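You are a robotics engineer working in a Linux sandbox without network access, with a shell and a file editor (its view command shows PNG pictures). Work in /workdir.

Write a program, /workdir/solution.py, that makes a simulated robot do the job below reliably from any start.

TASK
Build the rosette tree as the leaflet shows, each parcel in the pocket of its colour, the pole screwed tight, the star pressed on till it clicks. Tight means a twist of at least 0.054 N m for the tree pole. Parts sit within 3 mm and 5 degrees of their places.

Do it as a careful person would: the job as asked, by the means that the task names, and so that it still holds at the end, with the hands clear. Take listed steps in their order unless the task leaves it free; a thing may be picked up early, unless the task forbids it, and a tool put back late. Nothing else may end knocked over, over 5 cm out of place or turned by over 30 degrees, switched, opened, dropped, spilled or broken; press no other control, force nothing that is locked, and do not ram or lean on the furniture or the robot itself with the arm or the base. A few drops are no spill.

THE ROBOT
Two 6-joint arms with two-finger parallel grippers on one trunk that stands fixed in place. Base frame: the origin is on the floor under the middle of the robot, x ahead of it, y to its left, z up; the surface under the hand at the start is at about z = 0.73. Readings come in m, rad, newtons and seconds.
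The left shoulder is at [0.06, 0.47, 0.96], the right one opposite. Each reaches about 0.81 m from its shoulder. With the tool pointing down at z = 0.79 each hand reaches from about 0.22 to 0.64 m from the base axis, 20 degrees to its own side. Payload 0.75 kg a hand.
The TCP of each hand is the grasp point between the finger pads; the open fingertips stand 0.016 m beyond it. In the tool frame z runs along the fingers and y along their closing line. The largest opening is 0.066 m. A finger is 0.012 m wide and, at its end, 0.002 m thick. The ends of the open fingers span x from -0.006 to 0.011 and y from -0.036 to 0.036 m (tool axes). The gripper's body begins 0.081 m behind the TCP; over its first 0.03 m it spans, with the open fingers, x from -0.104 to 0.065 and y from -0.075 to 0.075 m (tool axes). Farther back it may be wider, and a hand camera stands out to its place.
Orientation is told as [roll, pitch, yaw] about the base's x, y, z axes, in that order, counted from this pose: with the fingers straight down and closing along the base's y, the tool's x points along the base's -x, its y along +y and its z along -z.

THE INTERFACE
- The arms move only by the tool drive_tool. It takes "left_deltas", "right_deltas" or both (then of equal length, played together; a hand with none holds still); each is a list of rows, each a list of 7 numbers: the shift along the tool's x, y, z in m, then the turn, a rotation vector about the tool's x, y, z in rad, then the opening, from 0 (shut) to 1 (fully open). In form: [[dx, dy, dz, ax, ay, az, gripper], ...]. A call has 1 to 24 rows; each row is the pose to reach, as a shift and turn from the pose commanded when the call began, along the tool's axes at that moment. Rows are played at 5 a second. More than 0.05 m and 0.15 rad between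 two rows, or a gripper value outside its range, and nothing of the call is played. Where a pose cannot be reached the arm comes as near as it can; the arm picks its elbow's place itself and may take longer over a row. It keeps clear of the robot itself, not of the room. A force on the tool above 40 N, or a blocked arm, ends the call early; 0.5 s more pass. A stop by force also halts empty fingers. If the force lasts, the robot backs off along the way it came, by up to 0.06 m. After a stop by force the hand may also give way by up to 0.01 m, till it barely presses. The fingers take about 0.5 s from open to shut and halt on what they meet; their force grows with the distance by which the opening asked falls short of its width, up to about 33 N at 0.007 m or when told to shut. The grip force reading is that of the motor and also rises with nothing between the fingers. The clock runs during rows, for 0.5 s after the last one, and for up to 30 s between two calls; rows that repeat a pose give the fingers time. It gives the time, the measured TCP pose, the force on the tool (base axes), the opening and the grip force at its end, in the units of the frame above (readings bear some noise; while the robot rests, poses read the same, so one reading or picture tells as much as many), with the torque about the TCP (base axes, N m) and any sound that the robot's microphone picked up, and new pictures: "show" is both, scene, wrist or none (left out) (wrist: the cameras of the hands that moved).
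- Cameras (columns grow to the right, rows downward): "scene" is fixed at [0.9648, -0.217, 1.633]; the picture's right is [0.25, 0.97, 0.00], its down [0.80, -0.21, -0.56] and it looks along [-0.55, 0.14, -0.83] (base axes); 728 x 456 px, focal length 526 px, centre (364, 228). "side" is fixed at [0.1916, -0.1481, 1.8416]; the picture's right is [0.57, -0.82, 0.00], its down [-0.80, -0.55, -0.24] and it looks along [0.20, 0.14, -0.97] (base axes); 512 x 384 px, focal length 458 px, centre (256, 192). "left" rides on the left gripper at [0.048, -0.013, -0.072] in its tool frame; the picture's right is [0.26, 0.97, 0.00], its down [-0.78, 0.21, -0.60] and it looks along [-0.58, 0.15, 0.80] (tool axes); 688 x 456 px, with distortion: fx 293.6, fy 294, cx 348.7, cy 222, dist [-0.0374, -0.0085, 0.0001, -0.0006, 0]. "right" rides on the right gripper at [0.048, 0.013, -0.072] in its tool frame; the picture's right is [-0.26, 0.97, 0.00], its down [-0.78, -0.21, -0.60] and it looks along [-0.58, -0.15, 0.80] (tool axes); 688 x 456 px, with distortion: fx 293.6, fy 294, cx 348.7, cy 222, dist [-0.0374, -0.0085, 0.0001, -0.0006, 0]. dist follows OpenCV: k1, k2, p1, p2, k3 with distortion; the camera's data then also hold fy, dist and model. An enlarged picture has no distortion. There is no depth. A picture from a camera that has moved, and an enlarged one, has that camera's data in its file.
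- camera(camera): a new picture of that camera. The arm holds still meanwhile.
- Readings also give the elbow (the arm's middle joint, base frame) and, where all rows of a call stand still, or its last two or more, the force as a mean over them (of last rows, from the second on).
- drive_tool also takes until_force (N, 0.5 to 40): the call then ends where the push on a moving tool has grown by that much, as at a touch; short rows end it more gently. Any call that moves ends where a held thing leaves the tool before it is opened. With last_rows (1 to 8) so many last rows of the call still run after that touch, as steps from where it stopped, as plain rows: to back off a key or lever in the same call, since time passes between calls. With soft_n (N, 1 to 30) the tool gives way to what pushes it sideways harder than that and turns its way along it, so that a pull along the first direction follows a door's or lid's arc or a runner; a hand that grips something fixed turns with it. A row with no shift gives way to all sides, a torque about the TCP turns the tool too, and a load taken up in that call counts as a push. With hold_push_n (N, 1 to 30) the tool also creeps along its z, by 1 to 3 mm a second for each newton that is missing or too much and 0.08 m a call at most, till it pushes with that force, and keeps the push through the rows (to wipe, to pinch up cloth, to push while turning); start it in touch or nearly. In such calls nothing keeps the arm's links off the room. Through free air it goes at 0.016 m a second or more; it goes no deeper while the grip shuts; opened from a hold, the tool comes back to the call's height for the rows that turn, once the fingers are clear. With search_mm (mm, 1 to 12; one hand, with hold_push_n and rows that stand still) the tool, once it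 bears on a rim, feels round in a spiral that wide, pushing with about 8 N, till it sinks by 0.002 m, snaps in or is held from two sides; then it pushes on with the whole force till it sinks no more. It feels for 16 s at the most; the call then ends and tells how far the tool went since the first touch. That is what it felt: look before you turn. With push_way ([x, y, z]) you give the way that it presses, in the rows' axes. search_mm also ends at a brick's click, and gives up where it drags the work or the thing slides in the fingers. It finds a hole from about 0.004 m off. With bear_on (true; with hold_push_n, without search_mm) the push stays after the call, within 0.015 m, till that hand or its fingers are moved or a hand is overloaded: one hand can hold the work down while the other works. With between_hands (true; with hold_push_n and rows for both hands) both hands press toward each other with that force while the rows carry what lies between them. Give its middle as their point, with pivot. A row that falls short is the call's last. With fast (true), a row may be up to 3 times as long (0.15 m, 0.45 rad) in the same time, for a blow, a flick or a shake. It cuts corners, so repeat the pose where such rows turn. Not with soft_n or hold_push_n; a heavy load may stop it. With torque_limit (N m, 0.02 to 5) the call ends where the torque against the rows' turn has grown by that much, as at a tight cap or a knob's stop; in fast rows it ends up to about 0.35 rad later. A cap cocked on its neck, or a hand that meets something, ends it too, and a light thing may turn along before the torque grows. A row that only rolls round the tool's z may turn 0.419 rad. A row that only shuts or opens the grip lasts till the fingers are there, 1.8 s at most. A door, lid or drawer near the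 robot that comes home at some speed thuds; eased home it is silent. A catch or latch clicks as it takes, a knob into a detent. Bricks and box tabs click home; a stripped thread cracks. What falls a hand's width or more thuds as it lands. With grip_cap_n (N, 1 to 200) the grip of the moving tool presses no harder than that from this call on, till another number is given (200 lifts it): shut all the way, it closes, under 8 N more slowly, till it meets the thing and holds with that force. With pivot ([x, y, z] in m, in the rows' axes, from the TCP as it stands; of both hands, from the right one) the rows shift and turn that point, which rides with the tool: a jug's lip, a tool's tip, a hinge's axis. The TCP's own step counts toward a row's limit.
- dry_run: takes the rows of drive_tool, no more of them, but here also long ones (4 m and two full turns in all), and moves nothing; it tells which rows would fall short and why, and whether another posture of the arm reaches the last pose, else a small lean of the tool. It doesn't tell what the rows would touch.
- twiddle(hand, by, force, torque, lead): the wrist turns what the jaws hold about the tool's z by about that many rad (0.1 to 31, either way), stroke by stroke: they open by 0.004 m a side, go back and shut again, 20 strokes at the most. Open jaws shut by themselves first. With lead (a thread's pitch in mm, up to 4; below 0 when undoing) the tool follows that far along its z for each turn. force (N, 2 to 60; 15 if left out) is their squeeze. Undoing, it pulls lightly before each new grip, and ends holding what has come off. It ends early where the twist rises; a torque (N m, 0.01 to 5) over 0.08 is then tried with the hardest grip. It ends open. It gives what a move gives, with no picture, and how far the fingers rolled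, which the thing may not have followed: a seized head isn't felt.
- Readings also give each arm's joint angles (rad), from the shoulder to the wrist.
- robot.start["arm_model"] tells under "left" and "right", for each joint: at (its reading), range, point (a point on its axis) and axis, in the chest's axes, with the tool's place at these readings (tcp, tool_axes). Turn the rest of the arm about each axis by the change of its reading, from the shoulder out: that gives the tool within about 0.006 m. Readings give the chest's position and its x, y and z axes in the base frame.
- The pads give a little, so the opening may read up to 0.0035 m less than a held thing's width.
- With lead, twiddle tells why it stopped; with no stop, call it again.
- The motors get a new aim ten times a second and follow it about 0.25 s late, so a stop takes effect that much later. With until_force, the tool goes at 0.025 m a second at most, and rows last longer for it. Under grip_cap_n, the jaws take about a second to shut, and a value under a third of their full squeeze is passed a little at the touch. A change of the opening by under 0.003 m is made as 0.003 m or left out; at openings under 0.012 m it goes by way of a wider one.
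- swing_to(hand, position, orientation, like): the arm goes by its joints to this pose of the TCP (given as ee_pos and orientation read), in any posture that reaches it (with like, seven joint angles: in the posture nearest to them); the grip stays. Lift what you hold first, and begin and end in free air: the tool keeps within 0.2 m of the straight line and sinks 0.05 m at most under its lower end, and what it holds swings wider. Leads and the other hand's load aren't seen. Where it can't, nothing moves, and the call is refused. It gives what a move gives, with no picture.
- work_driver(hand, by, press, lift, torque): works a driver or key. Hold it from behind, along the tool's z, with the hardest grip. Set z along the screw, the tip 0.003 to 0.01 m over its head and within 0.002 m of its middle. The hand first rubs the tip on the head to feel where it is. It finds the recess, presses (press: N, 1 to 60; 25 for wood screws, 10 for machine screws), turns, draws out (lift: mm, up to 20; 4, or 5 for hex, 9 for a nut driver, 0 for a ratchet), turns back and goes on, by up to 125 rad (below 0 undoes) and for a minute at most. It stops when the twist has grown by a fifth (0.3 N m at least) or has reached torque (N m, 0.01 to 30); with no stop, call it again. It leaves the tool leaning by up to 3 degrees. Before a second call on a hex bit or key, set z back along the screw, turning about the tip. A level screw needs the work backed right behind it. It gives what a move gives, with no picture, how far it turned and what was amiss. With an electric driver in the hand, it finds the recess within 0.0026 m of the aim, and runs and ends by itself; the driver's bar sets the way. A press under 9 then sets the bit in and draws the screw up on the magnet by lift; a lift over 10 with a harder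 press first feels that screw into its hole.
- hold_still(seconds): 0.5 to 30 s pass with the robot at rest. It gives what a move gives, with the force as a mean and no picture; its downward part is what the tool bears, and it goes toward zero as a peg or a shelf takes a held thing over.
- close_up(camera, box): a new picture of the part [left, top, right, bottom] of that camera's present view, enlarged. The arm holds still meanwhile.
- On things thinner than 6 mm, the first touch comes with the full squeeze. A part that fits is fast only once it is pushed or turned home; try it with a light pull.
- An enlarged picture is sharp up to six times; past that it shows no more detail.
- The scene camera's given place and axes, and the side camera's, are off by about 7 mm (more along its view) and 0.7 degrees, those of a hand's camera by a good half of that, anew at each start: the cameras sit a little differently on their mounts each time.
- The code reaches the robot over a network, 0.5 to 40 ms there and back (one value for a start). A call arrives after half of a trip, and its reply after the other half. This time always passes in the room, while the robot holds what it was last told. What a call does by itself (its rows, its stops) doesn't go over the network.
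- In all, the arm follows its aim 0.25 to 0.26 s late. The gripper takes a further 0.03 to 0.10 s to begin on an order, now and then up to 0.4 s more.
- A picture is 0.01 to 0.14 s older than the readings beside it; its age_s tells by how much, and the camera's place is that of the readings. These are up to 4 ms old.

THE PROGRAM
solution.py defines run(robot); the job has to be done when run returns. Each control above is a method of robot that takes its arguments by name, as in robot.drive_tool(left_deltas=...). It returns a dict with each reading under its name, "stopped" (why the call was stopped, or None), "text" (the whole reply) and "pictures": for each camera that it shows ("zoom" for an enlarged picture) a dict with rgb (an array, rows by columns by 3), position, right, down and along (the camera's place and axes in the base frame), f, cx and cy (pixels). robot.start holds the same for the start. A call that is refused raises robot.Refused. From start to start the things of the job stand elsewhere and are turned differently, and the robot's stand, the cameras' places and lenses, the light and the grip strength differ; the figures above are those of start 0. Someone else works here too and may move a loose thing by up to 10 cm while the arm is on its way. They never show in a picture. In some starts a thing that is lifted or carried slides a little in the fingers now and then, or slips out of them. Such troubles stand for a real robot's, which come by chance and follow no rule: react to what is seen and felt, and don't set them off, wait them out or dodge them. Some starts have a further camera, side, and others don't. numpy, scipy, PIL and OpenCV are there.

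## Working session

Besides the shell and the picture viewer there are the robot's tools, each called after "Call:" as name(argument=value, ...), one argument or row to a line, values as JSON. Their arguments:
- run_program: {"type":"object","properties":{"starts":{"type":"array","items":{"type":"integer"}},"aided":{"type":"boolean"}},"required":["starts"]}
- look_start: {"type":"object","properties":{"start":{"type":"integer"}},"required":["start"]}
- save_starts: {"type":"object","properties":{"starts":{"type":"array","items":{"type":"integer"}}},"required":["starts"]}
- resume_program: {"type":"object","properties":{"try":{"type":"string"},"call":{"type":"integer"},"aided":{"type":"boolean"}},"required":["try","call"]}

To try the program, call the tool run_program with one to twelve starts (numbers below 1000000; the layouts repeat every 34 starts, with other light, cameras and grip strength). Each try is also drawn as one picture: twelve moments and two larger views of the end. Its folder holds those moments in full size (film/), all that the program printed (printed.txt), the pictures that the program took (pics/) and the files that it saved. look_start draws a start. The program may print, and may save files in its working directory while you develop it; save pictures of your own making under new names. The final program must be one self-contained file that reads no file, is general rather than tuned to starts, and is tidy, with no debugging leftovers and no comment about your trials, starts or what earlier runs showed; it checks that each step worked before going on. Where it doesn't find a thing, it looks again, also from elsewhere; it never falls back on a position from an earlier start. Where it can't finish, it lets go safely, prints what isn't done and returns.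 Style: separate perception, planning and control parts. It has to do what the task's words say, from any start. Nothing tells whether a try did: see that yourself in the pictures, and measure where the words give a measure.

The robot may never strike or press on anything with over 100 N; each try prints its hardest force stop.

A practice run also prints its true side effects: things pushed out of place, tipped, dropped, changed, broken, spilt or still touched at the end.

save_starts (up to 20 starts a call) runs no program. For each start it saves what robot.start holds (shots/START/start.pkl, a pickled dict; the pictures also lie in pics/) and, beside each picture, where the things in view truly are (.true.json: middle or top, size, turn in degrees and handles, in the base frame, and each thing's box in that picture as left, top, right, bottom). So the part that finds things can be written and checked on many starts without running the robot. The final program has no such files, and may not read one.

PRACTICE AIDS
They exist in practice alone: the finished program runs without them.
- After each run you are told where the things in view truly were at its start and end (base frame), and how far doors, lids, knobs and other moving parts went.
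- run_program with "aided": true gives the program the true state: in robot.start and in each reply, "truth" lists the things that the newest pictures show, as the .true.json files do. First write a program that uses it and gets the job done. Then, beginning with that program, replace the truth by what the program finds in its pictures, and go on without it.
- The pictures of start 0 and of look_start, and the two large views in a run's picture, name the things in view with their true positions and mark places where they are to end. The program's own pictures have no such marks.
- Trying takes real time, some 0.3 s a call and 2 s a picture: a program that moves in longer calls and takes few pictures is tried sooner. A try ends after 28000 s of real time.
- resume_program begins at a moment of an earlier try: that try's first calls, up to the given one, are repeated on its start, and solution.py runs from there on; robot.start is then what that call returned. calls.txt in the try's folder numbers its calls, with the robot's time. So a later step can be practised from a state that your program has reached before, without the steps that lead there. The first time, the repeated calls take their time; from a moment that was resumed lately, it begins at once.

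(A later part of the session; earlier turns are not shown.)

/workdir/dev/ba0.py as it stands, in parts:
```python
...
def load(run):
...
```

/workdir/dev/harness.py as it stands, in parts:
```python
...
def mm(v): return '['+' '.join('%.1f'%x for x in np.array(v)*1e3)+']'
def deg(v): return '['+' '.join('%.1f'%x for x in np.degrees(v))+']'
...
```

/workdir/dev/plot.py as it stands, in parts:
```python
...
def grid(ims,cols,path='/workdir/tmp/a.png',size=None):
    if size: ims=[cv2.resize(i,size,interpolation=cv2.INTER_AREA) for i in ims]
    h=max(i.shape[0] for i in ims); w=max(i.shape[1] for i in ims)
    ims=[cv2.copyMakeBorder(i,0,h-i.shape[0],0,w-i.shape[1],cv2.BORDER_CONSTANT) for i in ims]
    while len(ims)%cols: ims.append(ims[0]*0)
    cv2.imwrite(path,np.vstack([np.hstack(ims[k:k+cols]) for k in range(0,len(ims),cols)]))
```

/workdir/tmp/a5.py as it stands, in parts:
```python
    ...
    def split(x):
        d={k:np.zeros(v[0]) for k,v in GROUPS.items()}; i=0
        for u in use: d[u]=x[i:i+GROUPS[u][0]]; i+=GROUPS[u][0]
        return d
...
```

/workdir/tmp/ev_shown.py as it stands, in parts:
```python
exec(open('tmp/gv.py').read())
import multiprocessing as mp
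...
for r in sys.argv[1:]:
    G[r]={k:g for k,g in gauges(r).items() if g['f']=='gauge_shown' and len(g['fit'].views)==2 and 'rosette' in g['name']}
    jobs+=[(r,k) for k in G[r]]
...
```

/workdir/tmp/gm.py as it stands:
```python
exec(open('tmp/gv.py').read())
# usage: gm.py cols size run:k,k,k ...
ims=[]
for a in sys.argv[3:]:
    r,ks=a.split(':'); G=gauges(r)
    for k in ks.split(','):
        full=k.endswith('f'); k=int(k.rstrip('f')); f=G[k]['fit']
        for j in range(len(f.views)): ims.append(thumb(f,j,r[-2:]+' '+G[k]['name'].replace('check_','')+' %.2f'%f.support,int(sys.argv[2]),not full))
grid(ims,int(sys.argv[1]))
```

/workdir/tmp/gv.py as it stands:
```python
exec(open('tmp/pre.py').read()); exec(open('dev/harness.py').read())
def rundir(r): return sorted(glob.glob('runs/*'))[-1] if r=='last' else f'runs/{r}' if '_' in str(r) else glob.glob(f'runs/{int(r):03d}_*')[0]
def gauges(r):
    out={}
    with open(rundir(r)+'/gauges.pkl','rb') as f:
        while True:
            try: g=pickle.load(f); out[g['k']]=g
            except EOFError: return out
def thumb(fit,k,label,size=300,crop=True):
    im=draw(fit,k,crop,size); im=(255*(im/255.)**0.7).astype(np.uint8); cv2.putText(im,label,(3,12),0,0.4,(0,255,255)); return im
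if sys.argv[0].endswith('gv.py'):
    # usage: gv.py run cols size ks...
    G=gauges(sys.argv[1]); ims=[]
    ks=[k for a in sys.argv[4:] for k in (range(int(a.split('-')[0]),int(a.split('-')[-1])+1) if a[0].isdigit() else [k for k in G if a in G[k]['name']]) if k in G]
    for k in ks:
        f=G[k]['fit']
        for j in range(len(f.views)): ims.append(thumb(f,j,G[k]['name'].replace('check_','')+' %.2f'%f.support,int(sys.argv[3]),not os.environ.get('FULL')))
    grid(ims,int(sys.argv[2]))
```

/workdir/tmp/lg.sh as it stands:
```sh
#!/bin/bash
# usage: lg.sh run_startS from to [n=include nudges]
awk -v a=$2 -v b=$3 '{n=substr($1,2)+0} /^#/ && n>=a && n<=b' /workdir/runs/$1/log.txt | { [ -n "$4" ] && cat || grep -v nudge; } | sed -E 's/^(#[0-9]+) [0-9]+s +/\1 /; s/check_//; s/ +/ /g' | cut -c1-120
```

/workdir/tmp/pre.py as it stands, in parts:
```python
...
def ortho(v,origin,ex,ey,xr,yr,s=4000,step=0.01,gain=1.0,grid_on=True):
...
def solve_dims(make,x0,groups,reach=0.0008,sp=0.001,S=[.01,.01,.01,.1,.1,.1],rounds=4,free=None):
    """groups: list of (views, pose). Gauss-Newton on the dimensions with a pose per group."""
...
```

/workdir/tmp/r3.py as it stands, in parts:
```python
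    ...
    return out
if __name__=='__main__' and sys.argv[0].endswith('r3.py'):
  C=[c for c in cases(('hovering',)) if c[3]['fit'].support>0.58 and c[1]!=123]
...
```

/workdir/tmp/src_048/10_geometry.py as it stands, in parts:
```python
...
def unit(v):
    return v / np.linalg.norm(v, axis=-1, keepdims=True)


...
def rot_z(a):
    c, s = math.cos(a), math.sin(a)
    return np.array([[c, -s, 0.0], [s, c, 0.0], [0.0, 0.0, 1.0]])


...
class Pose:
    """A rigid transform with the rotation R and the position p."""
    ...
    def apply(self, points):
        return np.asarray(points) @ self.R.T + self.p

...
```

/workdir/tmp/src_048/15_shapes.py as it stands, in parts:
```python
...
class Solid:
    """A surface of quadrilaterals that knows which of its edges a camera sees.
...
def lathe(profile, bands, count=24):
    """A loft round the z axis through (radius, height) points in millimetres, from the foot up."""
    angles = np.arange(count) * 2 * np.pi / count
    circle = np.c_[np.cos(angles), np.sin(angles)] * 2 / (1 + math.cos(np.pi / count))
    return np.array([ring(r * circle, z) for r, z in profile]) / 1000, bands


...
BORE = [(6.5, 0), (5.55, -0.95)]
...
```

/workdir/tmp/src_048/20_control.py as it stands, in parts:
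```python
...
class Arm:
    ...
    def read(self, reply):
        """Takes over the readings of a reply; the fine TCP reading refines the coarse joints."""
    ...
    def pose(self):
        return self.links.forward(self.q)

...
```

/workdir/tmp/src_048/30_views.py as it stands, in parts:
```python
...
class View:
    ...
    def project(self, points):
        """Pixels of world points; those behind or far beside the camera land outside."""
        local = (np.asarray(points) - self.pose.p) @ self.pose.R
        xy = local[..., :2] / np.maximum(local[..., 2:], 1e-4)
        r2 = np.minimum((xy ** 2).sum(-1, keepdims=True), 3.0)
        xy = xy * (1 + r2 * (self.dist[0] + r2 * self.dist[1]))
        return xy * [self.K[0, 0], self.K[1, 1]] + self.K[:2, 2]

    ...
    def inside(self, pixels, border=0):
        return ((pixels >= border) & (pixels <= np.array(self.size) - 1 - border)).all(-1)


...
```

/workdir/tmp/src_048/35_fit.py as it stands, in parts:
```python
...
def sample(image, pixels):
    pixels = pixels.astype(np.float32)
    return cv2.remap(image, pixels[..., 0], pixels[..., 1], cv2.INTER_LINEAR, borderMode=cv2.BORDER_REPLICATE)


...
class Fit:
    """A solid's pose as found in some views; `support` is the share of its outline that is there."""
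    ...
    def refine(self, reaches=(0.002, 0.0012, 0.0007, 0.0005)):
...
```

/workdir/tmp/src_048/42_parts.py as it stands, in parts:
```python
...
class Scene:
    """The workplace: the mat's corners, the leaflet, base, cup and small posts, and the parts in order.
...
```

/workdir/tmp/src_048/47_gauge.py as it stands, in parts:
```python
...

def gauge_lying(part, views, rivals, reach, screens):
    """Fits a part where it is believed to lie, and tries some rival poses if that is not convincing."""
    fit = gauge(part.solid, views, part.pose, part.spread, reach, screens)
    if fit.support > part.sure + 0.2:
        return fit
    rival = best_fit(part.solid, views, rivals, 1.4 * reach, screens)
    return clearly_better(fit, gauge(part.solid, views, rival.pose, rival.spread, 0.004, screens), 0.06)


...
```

View /workdir/tmp/a.png

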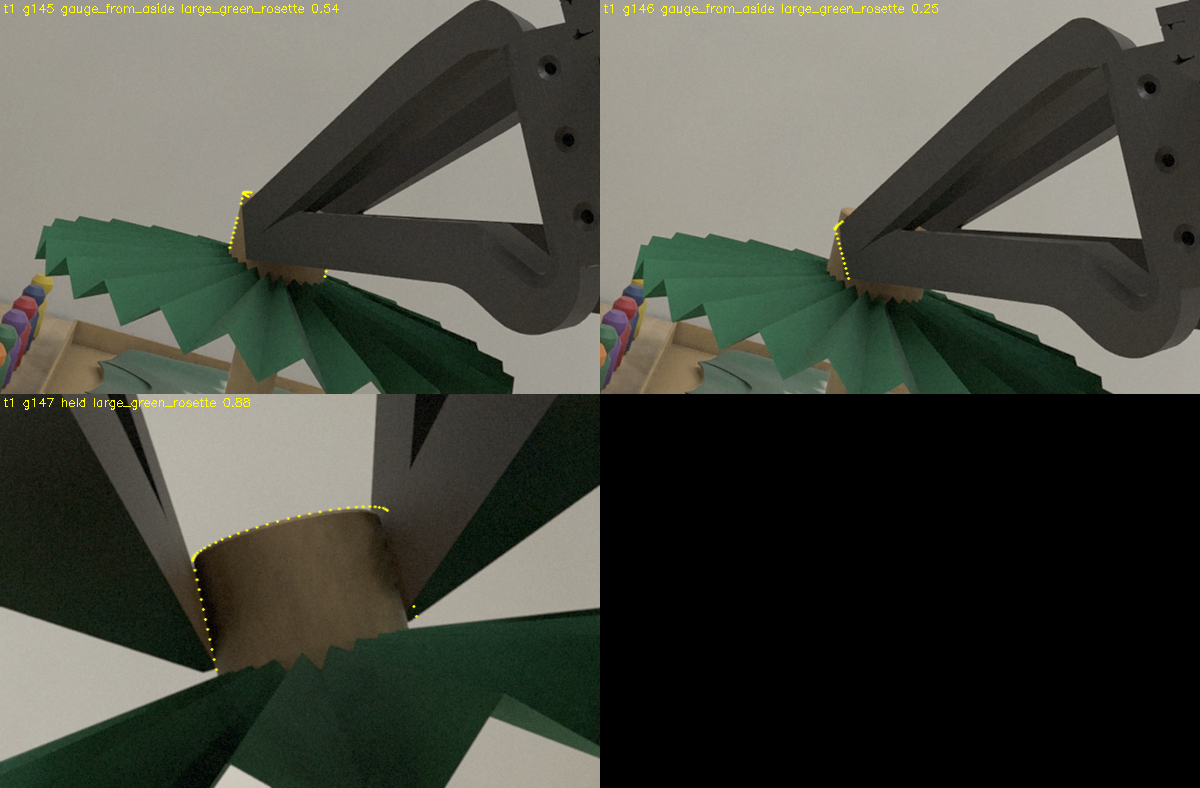

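```bash
cd /workdir && tmp/lg.sh 048_start52 960 1330 | grep -v bearings
```

```text
#965 SURVEY missing: []
#965 ERRAND huge cream rosette right lean 1.05 cost 1.9 at [630.9 -307.8 744.2] 
#970 g106 lying huge_cream_rosette n1 sup 0.55 d [-1.0 0.6 -0.3] [-0.0 -0.0 0.5]
#975 g107 lying huge_cream_rosette n2 sup 0.60 d [0.3 -0.3 0.4] [-0.0 0.1 4.2]
#982 grip 0.0211 1.1
#983 DELIVER huge cream rosette 5
#989 g108 held huge_cream_rosette n1 sup 0.81 d [0.7 -1.8 -0.9] [-0.0 -0.0 -0.0]
#998 g111 gauge_from_aside huge_cream_rosette n2 sup 0.85 d [0.4 4.1 -0.1] [-0.9 -0.1 0.0]
#998 adopt shift [-0.4 -4.0 0.1]
#1010 g112 gauge_from_aside huge_cream_rosette n1 sup 0.23 d [0.2 0.3 0.0] [0.2 -0.3 -0.0]
#1010 TROUBLE the huge cream rosette does not sit well in the hand
#1010 RECOVER
#1011 DELIVER huge cream rosette 4
#1016 g113 held huge_cream_rosette n1 sup 0.83 d [-0.1 0.2 0.0] [0.0 0.0 0.0]
#1025 g116 gauge_from_aside huge_cream_rosette n2 sup 0.81 d [0.9 3.8 -0.4] [-0.1 -0.0 0.2]
#1025 adopt shift [-0.9 -3.8 0.4]
#1034 g117 gauge_from_aside huge_cream_rosette n1 sup 0.37 d [1.2 -0.4 1.1] [-0.1 0.0 -0.0]
#1034 ENTRY depth 0.4 off 1.5 tilt 0 slip [0.2 0.0 1.2]
#1040 g118 gauge_from_aside huge_cream_rosette n1 sup 0.23 d [0.5 -0.2 0.8] [0.3 -0.5 -0.1]
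#1040 TROUBLE the huge cream rosette does not sit well in the hand
#1040 RECOVER
#1041 DELIVER huge cream rosette 3
#1046 g119 held huge_cream_rosette n1 sup 0.82 d [-0.1 0.3 -1.7] [0.0 0.0 0.0]
#1055 g122 gauge_from_aside huge_cream_rosette n2 sup 0.85 d [0.7 3.6 0.4] [1.6 -1.6 0.4]
#1055 adopt shift [-0.7 -3.7 -0.4]
#1066 g123 gauge_from_aside huge_cream_rosette n1 sup 0.40 d [1.0 -0.6 0.1] [0.2 -0.3 -0.0]
#1066 ENTRY depth 2.7 off 1.0 tilt 0 slip [-0.0 -0.1 0.3]
#1072 g124 gauge_from_aside huge_cream_rosette n1 sup 0.37 d [0.6 -0.9 0.2] [2.8 -5.8 -0.1]
#1072 ENTRY depth 8.2 off 0.8 tilt 6 slip [-0.0 -0.3 0.4]
#1076 g125 gauge_from_aside huge_cream_rosette n1 sup 0.27 d [-0.5 0.3 0.8] [-0.1 0.1 -0.0]
#1076 TROUBLE the huge cream rosette does not sit well in the hand
#1076 RECOVER
#1077 DELIVER huge cream rosette 2
#1082 g126 held huge_cream_rosette n1 sup 0.72 d [-0.2 0.5 -0.7] [-0.0 0.0 0.0]
#1091 g129 gauge_from_aside huge_cream_rosette n2 sup 0.95 d [0.2 3.3 0.6] [-0.8 0.3 0.2]
#1091 adopt shift [-0.2 -3.2 -0.6]
#1102 g130 gauge_from_aside huge_cream_rosette n1 sup 0.40 d [-0.5 0.4 -0.1] [0.4 -0.6 -0.0]
#1102 ENTRY depth 3.9 off 0.9 tilt 0 slip [0.1 0.2 -0.2]
#1107 g131 gauge_from_aside huge_cream_rosette n1 sup 0.37 d [-0.5 0.1 -0.1] [0.6 -0.9 -0.0]
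#1107 ENTRY depth 9.1 off 0.5 tilt 1 slip [-0.0 -0.0 -0.1]
#1110 g132 gauge_from_aside huge_cream_rosette n1 sup 0.40 d [-0.6 0.3 0.8] [0.0 0.0 -0.0]
#1110 ENTRY depth 12.6 off 0.4 tilt 0 slip [0.1 0.0 0.7]
#1116 g133 lying huge_cream_rosette n1 sup 0.73 d [-1.3 -0.1 0.8] [0.7 -1.0 1.1]
#1116 ERRAND red bead left lean 0.92 cost 0.1 at [455.3 256.6 743.5] 
#1122 g134 lying red_bead n1 sup 0.83 d [-0.3 0.4 1.2] [-0.0 -0.0 1.3]
#1127 g135 lying red_bead n2 sup 0.87 d [0.4 0.0 -0.3] [-0.0 -0.0 0.8]
#1135 grip 0.0198 16.0
#1136 DELIVER red bead 5
#1141 g136 held red_bead n1 sup 0.94 d [-0.1 -0.9 0.8] [-0.1 -0.1 -0.0]
#1151 g139 gauge_from_aside red_bead n2 sup 0.86 d [1.6 1.3 0.8] [2.0 -0.1 -0.0]
#1151 adopt shift [-1.7 -1.5 -0.8]
#1165 g140 gauge_from_aside red_bead n1 sup 0.93 d [-0.0 -0.3 0.0] [-0.6 -0.2 0.0]
#1165 ENTRY depth 5.6 off 0.9 tilt 1 slip [-0.0 -0.0 -0.0]
#1171 g141 lying red_bead n1 sup 0.73 d [0.1 -0.2 1.0] [0.0 -0.4 0.3]
#1171 ERRAND large green rosette right lean 1.05 cost 1.8 at [536.5 -121.8 743.2] 
#1178 g142 lying large_green_rosette n1 sup 0.67 d [-2.7 -1.6 1.3] [0.1 -0.0 9.9]
#1183 g143 lying large_green_rosette n2 sup 0.73 d [-0.4 -0.7 0.5] [0.2 0.0 -8.2]
#1189 grip 0.0205 0.9
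#1190 DELIVER large green rosette 5
#1196 g144 held large_green_rosette n1 sup 0.81 d [0.5 -1.5 0.2] [0.0 0.0 -0.0]
#1206 g147 gauge_from_aside large_green_rosette n2 sup 0.72 d [2.9 5.2 -0.4] [-0.1 -0.1 -0.2]
#1206 adopt shift [-3.0 -5.2 0.4]
#1217 g148 gauge_from_aside large_green_rosette n1 sup 0.37 d [1.1 -0.5 -0.3] [-0.4 0.4 -0.0]
#1217 ENTRY depth 1.6 off 0.3 tilt 1 slip [-0.0 -0.1 -0.1]
#1220 g149 gauge_from_aside large_green_rosette n1 sup 0.27 d [0.1 0.2 0.0] [-0.8 1.2 -0.0]
#1220 TROUBLE the large green rosette does not sit well in the hand
#1220 RECOVER
#1221 DELIVER large green rosette 4
#1226 g150 held large_green_rosette n1 sup 0.83 d [-0.0 0.0 0.1] [-0.0 0.0 -0.0]
#1236 g153 gauge_from_aside large_green_rosette n2 sup 0.75 d [3.5 5.1 -0.8] [-0.9 1.5 0.1]
#1236 adopt shift [-3.5 -5.0 0.8]
#1247 g154 gauge_from_aside large_green_rosette n1 sup 0.30 d [0.8 -0.0 0.0] [0.8 -0.1 -0.0]
#1247 TROUBLE the large green rosette does not sit well in the hand
#1247 RECOVER
#1248 DELIVER large green rosette 3
#1253 g155 held large_green_rosette n1 sup 0.82 d [0.1 -0.2 -0.3] [0.0 0.0 0.0]
#1263 g158 gauge_from_aside large_green_rosette n2 sup 0.77 d [3.6 5.4 0.1] [0.2 -0.0 0.1]
#1263 adopt shift [-3.6 -5.4 -0.1]
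#1272 g159 gauge_from_aside large_green_rosette n1 sup 0.37 d [1.2 -0.5 0.1] [-0.5 0.7 -0.0]
#1272 ENTRY depth 0.6 off 1.0 tilt 1 slip [0.0 -0.0 0.3]
#1278 g160 gauge_from_aside large_green_rosette n1 sup 0.23 d [-0.1 0.3 -1.4] [0.7 -1.0 -0.0]
#1278 TROUBLE the large green rosette does not sit well in the hand
#1278 RECOVER
#1279 DELIVER large green rosette 2
#1284 g161 held large_green_rosette n1 sup 0.57 d [-0.0 0.1 -3.3] [0.0 0.0 -0.0]
#1294 g164 gauge_from_aside large_green_rosette n2 sup 0.55 d [3.0 5.3 3.3] [5.1 -9.9 -0.0]
#1294 adopt shift [-3.0 -5.2 -3.4]
#1294 TROUBLE the large green rosette has tipped in the hand
#1294 RECOVER
#1294 DELIVER large green rosette 1
#1300 g165 held large_green_rosette n1 sup 0.51 d [-1.2 1.8 3.2] [0.0 -0.0 0.0]
#1310 g168 gauge_from_aside large_green_rosette n2 sup 0.74 d [3.6 2.0 -1.0] [1.7 -1.0 0.6]
#1310 adopt shift [-3.7 -2.1 1.0]
#1319 g169 gauge_from_aside large_green_rosette n1 sup 0.83 d [2.7 1.0 0.9] [-0.6 0.0 0.0]
#1319 ENTRY depth 2.2 off 1.1 tilt 1 slip [0.4 1.3 1.3]
#1323 g170 gauge_from_aside large_green_rosette n1 sup 0.60 d [2.6 -0.3 0.2] [-1.4 1.3 -0.0]
#1323 ENTRY depth 7.2 off 0.2 tilt 2 slip [0.1 -0.0 0.6]
#1326 g171 gauge_from_aside large_green_rosette n1 sup 0.43 d [-1.1 0.2 -1.6] [-0.0 -0.1 -0.1]
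#1326 ENTRY depth 18.1 off 1.2 tilt 1 slip [-0.3 0.1 -1.7]
```

```bash
cd /workdir && python3 tmp/gm.py 2 600 048_start52:111f,112f,125f,149f,160f
```

```text
(no output)
```

View /workdir/tmp/a.png

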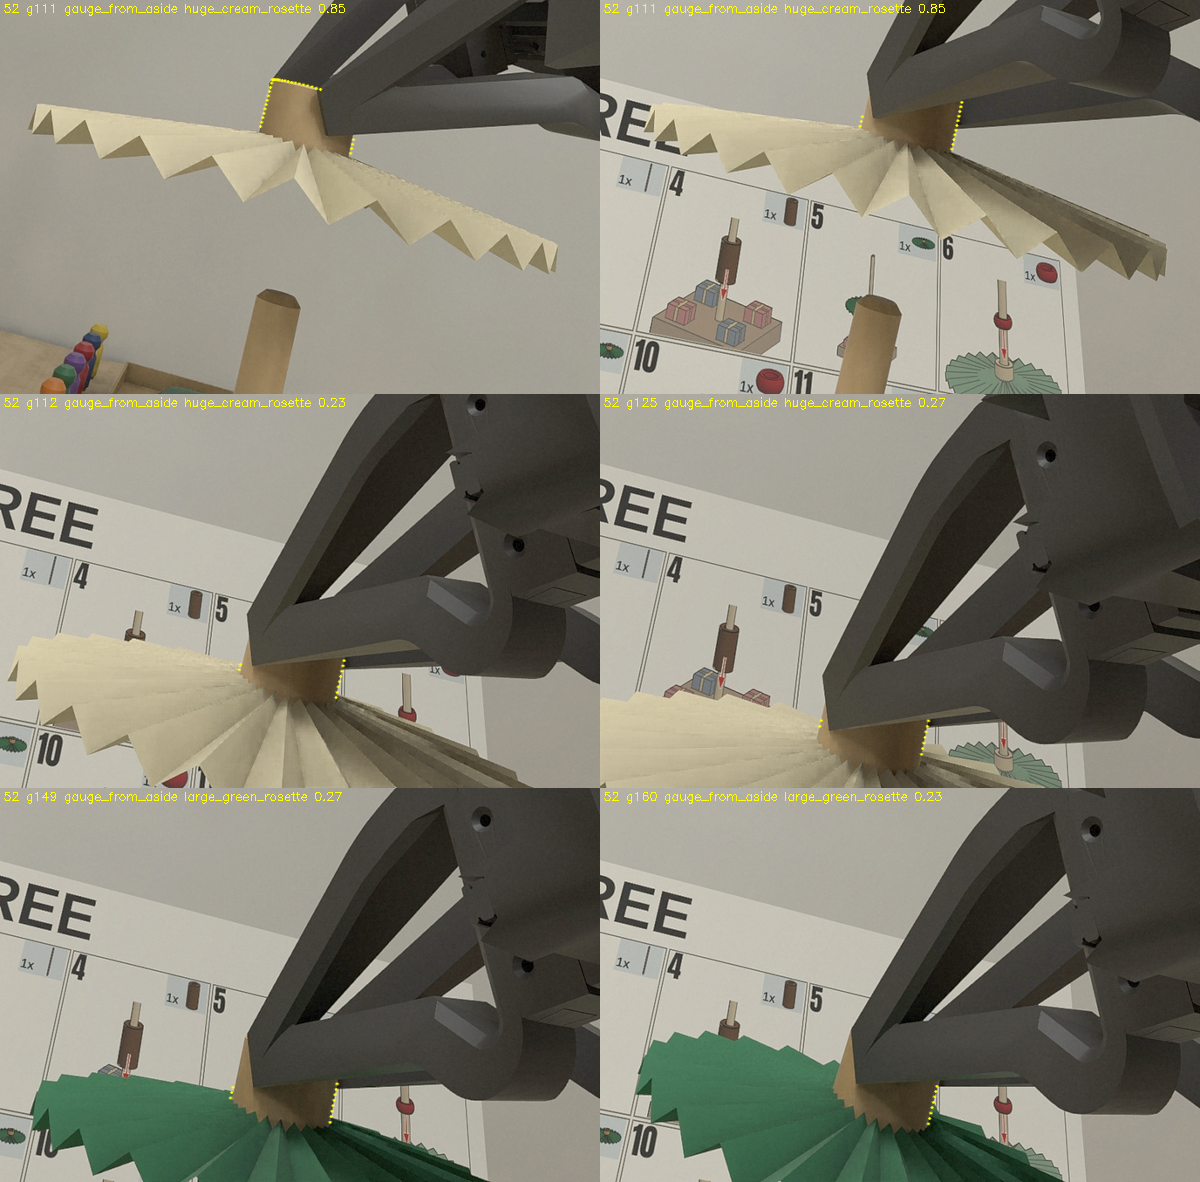

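```bash
cd /workdir && cat > tmp/pl.py <<'EOF'
exec(open('tmp/gv.py').read())
ims=[]
for r in ['048_start52','048_start12']:
  G=gauges(r); seen=set()
  for k,g in G.items():
    if 'rosette' in g['name'] and g['f']=='gauge_lying' and len(g['fit'].views)==2:
        n=g['name'].split()[-1]
        if n in seen: continue
        seen.add(n); f=g['fit']; part=next(p for p in Scene().parts if p.name.replace(' ','_')==n)
        # the same rosette in the survey view that is most overhead
        V=pickle.load(open(sorted(glob.glob(f'runs/{r}/survey_*.pkl'),key=lambda s:int(s.split('_')[-1][:-4]))[0],'rb'))
        c=f.pose.apply([0,0,-0.02])
        V=[v for v in V if v.inside(v.project(c),60)]
        v=max(V,key=lambda v:unit(v.pose.p-c)[2]/np.linalg.norm(v.pose.p-c))
        R=part.radius+0.008
        im=ortho(v,c,[1,0,0],[0,1,0],(-R,R),(-R,R),s=150/R,grid_on=False,gain=1.4)[:299,:299]
        cv2.putText(im,n,(3,12),0,0.4,(0,255,255)); ims.append(im)
grid(ims,5)
EOF
python3 tmp/pl.py
```

```text
(no output)
```

View /workdir/tmp/a.png

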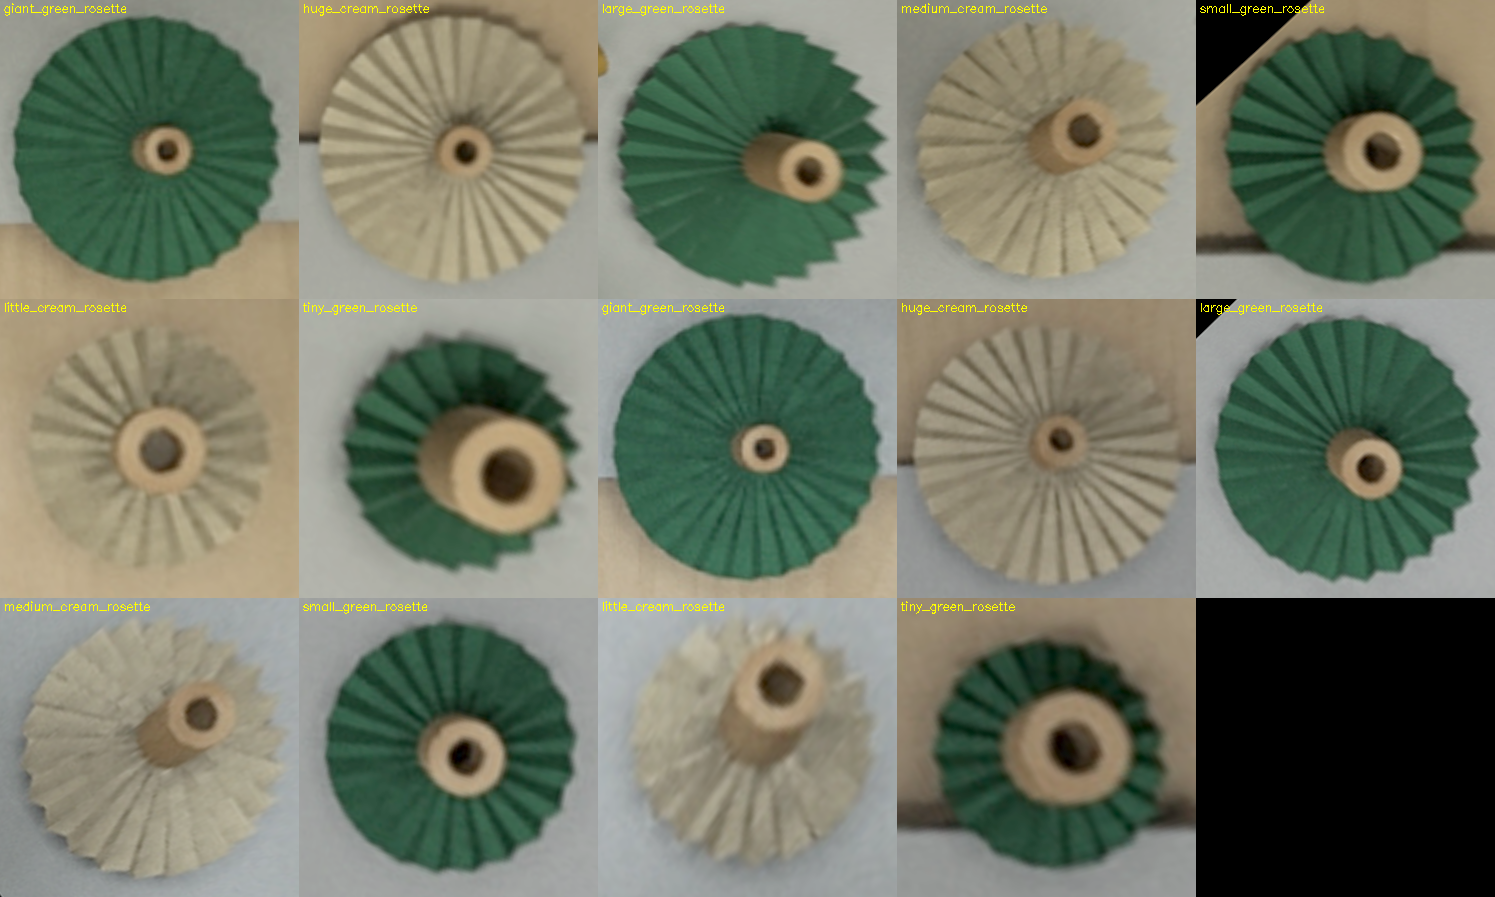

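```bash
cd /workdir && cat > tmp/pl2.py <<'EOF'
exec(open('tmp/gv.py').read())
for r in sorted(glob.glob('runs/048_*')):
  r=r[5:]; G=gauges(r); seen={}
  V0=pickle.load(open(sorted(glob.glob(f'runs/{r}/survey_*.pkl'),key=lambda s:int(s.split('_')[-1][:-4]))[0],'rb'))
  for k,g in G.items():
    if 'rosette' in g['name'] and g['f']=='gauge_lying' and len(g['fit'].views)==2:
        n=g['name'].split()[-1]
        if n in seen: continue
        f=g['fit']; part=next(p for p in Scene().parts if p.name.replace(' ','_')==n)
        c=f.pose.apply([0,0,-0.02]); V=[v for v in V0 if v.inside(v.project(c),60)]
        V=sorted(V,key=lambda v:-unit(v.pose.p-c)[2]/np.linalg.norm(v.pose.p-c))[:3]
        a=np.arange(360)*np.pi/180; S=0
        for v in V:
            rr=part.radius*np.linspace(.65,.9,6)[:,None,None]
            P=f.pose.apply((rr*np.c_[np.cos(a),np.sin(a),0*a]+[0,0,-0.018]).reshape(-1,3)).reshape(6,360,3)
            I=sample(v.rgb.astype(np.float32),v.project(P)).mean((0,2)); S=S+np.abs(np.fft.rfft(I))**2
        seen[n]=int(S[10:45].argmax()+10)
  print(r,[seen.get(p.name.replace(' ','_')) for p in Scene().parts if p.kind=='rosette'])
EOF
python3 tmp/pl2.py; grep -n "rosette\|Rosette" src/4[05]*.py src/5*.py | head -20
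```

```text
048_start1 [26, 25, 23, None, None, None, None]
048_start10 [28, 25, 23, 22, 20, 19, 12]
048_start11 [26, 25, 23, 22, 21, 20, 18]
048_start12 [26, 25, 23, 22, 20, 19, 17]
048_start13 [28, 25, 23, 22, 20, 19, 18]
048_start14 [28, 25, 23, 23, 20, 19, 17]
048_start36 [26, 25, 23, 22, 21, 19, 18]
048_start39 [26, 25, 23, 22, 20, 19, 18]
048_start52 [26, 25, 22, 22, 22, 19, 16]
048_start6 [26, 25, 24, 23, 20, 19, 18]
src/45_finder.py:26:    ORDER = ["parcel", "rosette", "star", "trunk", "bead", "pole"]
src/45_finder.py:87:        if part.kind == "rosette":
src/45_finder.py:101:    def has_size(self, rosette, xy):
src/45_finder.py:102:        """Whether the rim of a rosette at some place fits this one best among those of its colour."""
src/45_finder.py:103:        rivals = [part for part in self.scene.parts if (part.kind, part.colour) == (rosette.kind, rosette.colour)]
src/45_finder.py:104:        return rosette is max(rivals, key=lambda part: self.low.rim(xy, part.radius) + self.lowest.rim(xy, part.radius))
src/45_finder.py:125:            if part.kind == "rosette" and not self.has_size(part, xy):
src/55_choose.py:106:        low, high = scene.mat + np.array([[1], [-1]]) * (0.03 if part.kind == "rosette" else 0.05)
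```

```bash
cd /workdir && cat > tmp/pl3.py <<'EOF'
exec(open('tmp/gv.py').read())
def pleated(radius,low,high,count,ilow=-15,ihigh=-11.7,vr=0):
    rings,bands=lathe([(10.5,ilow-0.1),(radius-0.2,low-0.1),(radius,low),(radius-0.2,low+0.1),(10.5,ilow+0.1)],[None,'card','card',None],2*count)
    rings[:,:,:2]*=(1+math.cos(np.pi/2/count))/2
    rings[:,::2,2]+=np.array([ihigh-ilow,*[high-low]*3,ihigh-ilow])[:,None]/1000
    rings[1:4,1::2,:2]*=1+vr/radius
    return Solid((rings,bands),lathe([(5.55,-15),(11,-15),(11,0)]+BORE+[(5.55,-15)],[None,'wood','wood','bore','bore']))
def part_of(name): return next(p for p in Scene().parts if p.name.replace(' ','_')==name)
def fit_phase(solid,N,views,pose,screens):
    fits=[Fit(solid,views,pose@Pose(rot_z(2*np.pi/N*k/8)),[.002]*3+[.03,.03,.1],screens=screens).refine((0.002,0.001,0.0005)) for k in range(8)]
    return max(fits,key=lambda f:f.support)
if __name__=='__main__' and sys.argv[0].endswith('pl3.py'):
  ims=[]
  for r in sys.argv[1:]:
    G=gauges(r); seen=set()
    for k,g in G.items():
        if 'rosette' in g['name'] and g['f']=='gauge_shown' and len(g['fit'].views)==2:
            n=g['name'].split()[-1]
            if n in seen: continue
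            seen.add(n); part=part_of(n); R,foot=part.measures; hand,width,screens=g['a']; f=g['fit']; rank=round((68-R)/7.2)
            N0=int(26.5-1.5*rank); res={}
            for N in (N0-1,N0,N0+1): res[N]=fit_phase(pleated(R,-foot,5.3-foot,N),N,f.views,f.pose,[*screens,*hand])
            b=max(res.values(),key=lambda f:f.support)
            print(r,k,n,{N:round(x.support,2) for N,x in res.items()},mm(b.pose.p-f.pose.p),deg(np.cross(f.pose.R[:,2],b.pose.R[:,2])))
            if rank in(0,3,6): ims+=[thumb(b,j,n,600) for j in(0,1)]
  grid(ims[:6],2)
EOF
time OMP_NUM_THREADS=1 python3 tmp/pl3.py 048_start12 048_start52
```

```text
048_start12 74 giant_green_rosette {25: np.float64(0.35), 26: np.float64(0.34), 27: np.float64(0.49)} [1.0 0.3 -0.0] [-0.0 -0.2 0.0]
048_start12 109 huge_cream_rosette {24: np.float64(0.29), 25: np.float64(0.3), 26: np.float64(0.45)} [1.3 -0.3 0.1] [0.0 -0.5 -0.0]
048_start12 128 large_green_rosette {22: np.float64(0.29), 23: np.float64(0.29), 24: np.float64(0.39)} [0.7 -0.1 -0.0] [-0.5 -0.2 0.0]
048_start12 148 medium_cream_rosette {21: np.float64(0.35), 22: np.float64(0.38), 23: np.float64(0.58)} [0.1 0.4 0.0] [-0.7 0.0 0.0]
048_start12 170 small_green_rosette {19: np.float64(0.36), 20: np.float64(0.36), 21: np.float64(0.55)} [0.1 0.1 0.2] [-1.6 0.0 -0.0]
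048_start12 188 little_cream_rosette {18: np.float64(0.35), 19: np.float64(0.38), 20: np.float64(0.47)} [0.9 0.4 0.1] [-0.2 0.5 -0.0]
048_start12 210 tiny_green_rosette {16: np.float64(0.37), 17: np.float64(0.43), 18: np.float64(0.76)} [-0.3 0.2 0.7] [-0.3 -0.4 -0.0]
048_start52 86 giant_green_rosette {25: np.float64(0.29), 26: np.float64(0.3), 27: np.float64(0.32)} [0.0 -0.3 0.0] [0.5 0.3 -0.0]
048_start52 111 huge_cream_rosette {24: np.float64(0.25), 25: np.float64(0.25), 26: np.float64(0.28)} [-0.2 0.1 0.1] [-0.6 0.0 -0.0]
048_start52 147 large_green_rosette {22: np.float64(0.25), 23: np.float64(0.28), 24: np.float64(0.35)} [-0.1 -0.6 0.0] [-0.1 0.1 -0.0]
048_start52 186 medium_cream_rosette {21: np.float64(0.34), 22: np.float64(0.34), 23: np.float64(0.47)} [-0.1 -0.3 -0.1] [0.2 -0.4 0.0]
048_start52 204 small_green_rosette {19: np.float64(0.26), 20: np.float64(0.24), 21: np.float64(0.32)} [-0.2 0.3 0.6] [-1.9 -0.6 -0.1]
048_start52 233 little_cream_rosette {18: np.float64(0.37), 19: np.float64(0.38), 20: np.float64(0.49)} [-0.3 0.2 0.1] [0.2 0.7 -0.0]
048_start52 254 tiny_green_rosette {16: np.float64(0.3), 17: np.float64(0.31), 18: np.float64(0.36)} [-0.4 0.6 -0.1] [-0.5 -1.4 0.0]
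real	0m53.000s
user	0m52.418s
sys	0m0.450s
```

View /workdir/tmp/a.png

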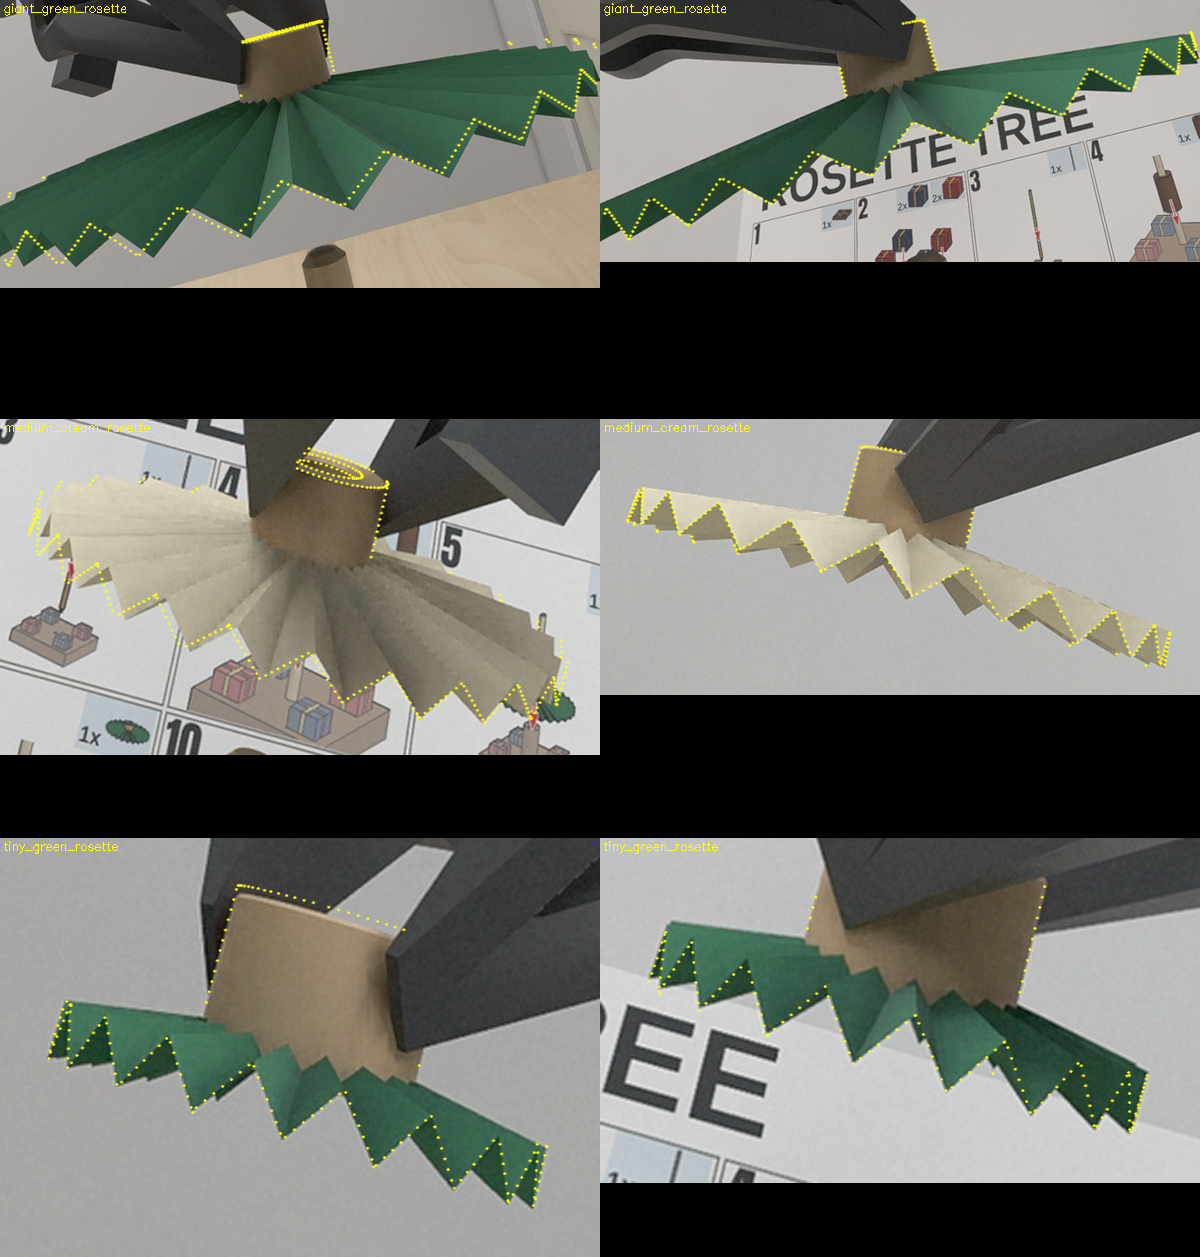

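```bash
cd /workdir && cat > tmp/pl4.py <<'EOF'
exec(open('tmp/pl3.py').read())
import multiprocessing as mp, io
data=collections.defaultdict(list)
for r in ['048_start12','048_start52','048_start14','048_start6']:
    G=gauges(r); seen=set()
    for k,g in G.items():
        if 'rosette' in g['name'] and g['f']=='gauge_shown' and len(g['fit'].views)==2:
            n=g['name'].split()[-1]
            if n not in seen: seen.add(n); data[n].append(g)
def job(n):
    part=part_of(n); R,foot=part.measures; rank=round((68-R)/7.2); N0=int(27.5-1.5*rank); tot={}; groups={}
    for N in (N0,N0+1):
        fs=[]
        for g in data[n]:
            for v in g['fit'].views:
                v=copy.copy(v); v.screens=[*v.screens,*g['a'][0]]
                fs.append(fit_phase(pleated(R,-foot,5.3-foot,N),N,[v],g['fit'].pose,[]))
        tot[N]=round(float(np.mean([f.support for f in fs])),2); groups[N]=[(f.views,f.pose) for f in fs]
    N=max(tot,key=tot.get)
    b=io.StringIO()
    with contextlib.redirect_stdout(b): x,poses=solve_dims(lambda R,lo,hi,vr:pleated(R,lo,hi,N,vr=vr),[R,-foot,5.3-foot,0],groups[N],rounds=5)
    s=pleated(*x[:3],N,vr=x[3])
    return f"{n} {tot} old {R:.1f} {-foot:.1f} {5.3-foot:.1f} new {x.round(2)} sup {[round(float(Fit(s,vs,p,[.002]*3+[.03,.03,.1]).refine().support),2) for (vs,_),p in zip(groups[N],poses)]}"
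with mp.Pool(2) as p:
    for l in p.imap(job,list(data)): print(l)
EOF
time OMP_NUM_THREADS=1 python3 tmp/pl4.py
```

```text
giant_green_rosette {27: 0.5, 28: 0.6} old 68.0 -24.0 -18.7 new [ 68.05 -25.06 -19.66  -0.06] sup [0.73, 0.69, 0.39, 0.67, 0.48, 0.79, 0.23, 0.82]
huge_cream_rosette {26: 0.5, 27: 0.59} old 60.8 -23.4 -18.1 new [ 61.07 -23.42 -17.98  -0.04] sup [0.54, 0.82, 0.6, 0.52, 0.58, 0.73, 0.26, 0.76]
large_green_rosette {24: 0.53, 25: 0.58} old 53.6 -22.8 -17.5 new [ 54.27 -23.08 -17.58  -0.06] sup [0.53, 0.75, 0.72, 0.59, 0.47, 0.72, 0.57, 0.7]
medium_cream_rosette {23: 0.59, 24: 0.56} old 46.4 -22.2 -16.9 new [ 46.39 -22.51 -16.99   0.04] sup [0.64, 0.89, 0.4, 0.7, 0.22, 0.67, 0.76, 0.85]
small_green_rosette {21: 0.66, 22: 0.58} old 39.2 -21.6 -16.3 new [ 39.32 -21.75 -16.16  -0.01] sup [0.78, 0.83, 0.82, 0.83, 0.72, 0.85, 0.71, 0.8]
little_cream_rosette {20: 0.6, 21: 0.56} old 32.0 -21.0 -15.7 new [ 32.02 -21.6  -15.94   0.02] sup [0.62, 0.76, 0.68, 0.71, 0.72, 0.66, 0.8, 0.78]
tiny_green_rosette {18: 0.67, 19: 0.56} old 24.8 -20.4 -15.1 new [ 24.83 -20.27 -14.67  -0.05] sup [0.8, 0.77, 0.87, 0.81, 0.67, 0.77, 0.5, 0.75]
real	0m15.662s
user	0m24.425s
sys	0m1.203s
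```

```bash
cd /workdir && python3 - <<'EOF'
s=open('tmp/pl4.py').read()
s=s.replace("['048_start12','048_start52','048_start14','048_start6']","[r[5:] for r in sorted(glob.glob('runs/048_*'))]").replace("N0=int(27.5-1.5*rank)","N0=round(28-rank*10/6)").replace("for N in (N0,N0+1):","for N in (N0,):")
s=s.replace("groups[N]=[(f.views,f.pose) for f in fs]","groups[N]=[(f.views,f.pose) for f in fs if f.support>0.55]").replace("R,foot=part.measures; rank=round((68-R)/7.2);","R,foot=part.measures; rank=round((68-R)/7.2); foot=24.6-0.7*rank;")
open('tmp/pl4.py','w').write(s)
EOF
time OMP_NUM_THREADS=1 python3 tmp/pl4.py
```

```text
giant_green_rosette {28: 0.62} old 68.0 -24.6 -19.3 new [ 68.24 -25.11 -19.74  -0.11] sup [0.82, 0.84, 0.79, 0.74, 0.66, 0.79, 0.58, 0.85, 0.79, 0.62, 0.83]
huge_cream_rosette {26: 0.49} old 60.8 -23.9 -18.6 new [ 60.15 -23.43 -18.08   0.01] sup [0.78, 0.81, 0.78, 0.8, 0.58]
large_green_rosette {25: 0.55} old 53.6 -23.2 -17.9 new [ 54.46 -23.1  -17.66  -0.13] sup [0.69, 0.7, 0.62, 0.66, 0.77, 0.68, 0.72, 0.75, 0.7, 0.63, 0.63, 0.71]
medium_cream_rosette {23: 0.57} old 46.4 -22.5 -17.2 new [ 46.17 -22.29 -16.83   0.01] sup [0.8, 0.65, 0.9, 0.8, 0.64, 0.69, 0.76, 0.7, 0.83]
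small_green_rosette {21: 0.65} old 39.2 -21.8 -16.5 new [ 39.3  -21.67 -16.14  -0.03] sup [0.78, 0.86, 0.83, 0.8, 0.74, 0.85, 0.79, 0.73, 0.82, 0.82, 0.68, 0.75]
little_cream_rosette {20: 0.6} old 32.0 -21.1 -15.8 new [ 31.95 -21.09 -15.54   0.  ] sup [0.74, 0.83, 0.74, 0.76, 0.76, 0.76, 0.67, 0.69, 0.8]
tiny_green_rosette {18: 0.61} old 24.8 -20.4 -15.1 new [ 24.89 -20.3  -14.73  -0.03] sup [0.76, 0.76, 0.76, 0.77, 0.84, 0.68, 0.78, 0.76, 0.89, 0.86, 0.82]
real	0m22.022s
user	0m31.961s
sys	0m1.944s
```

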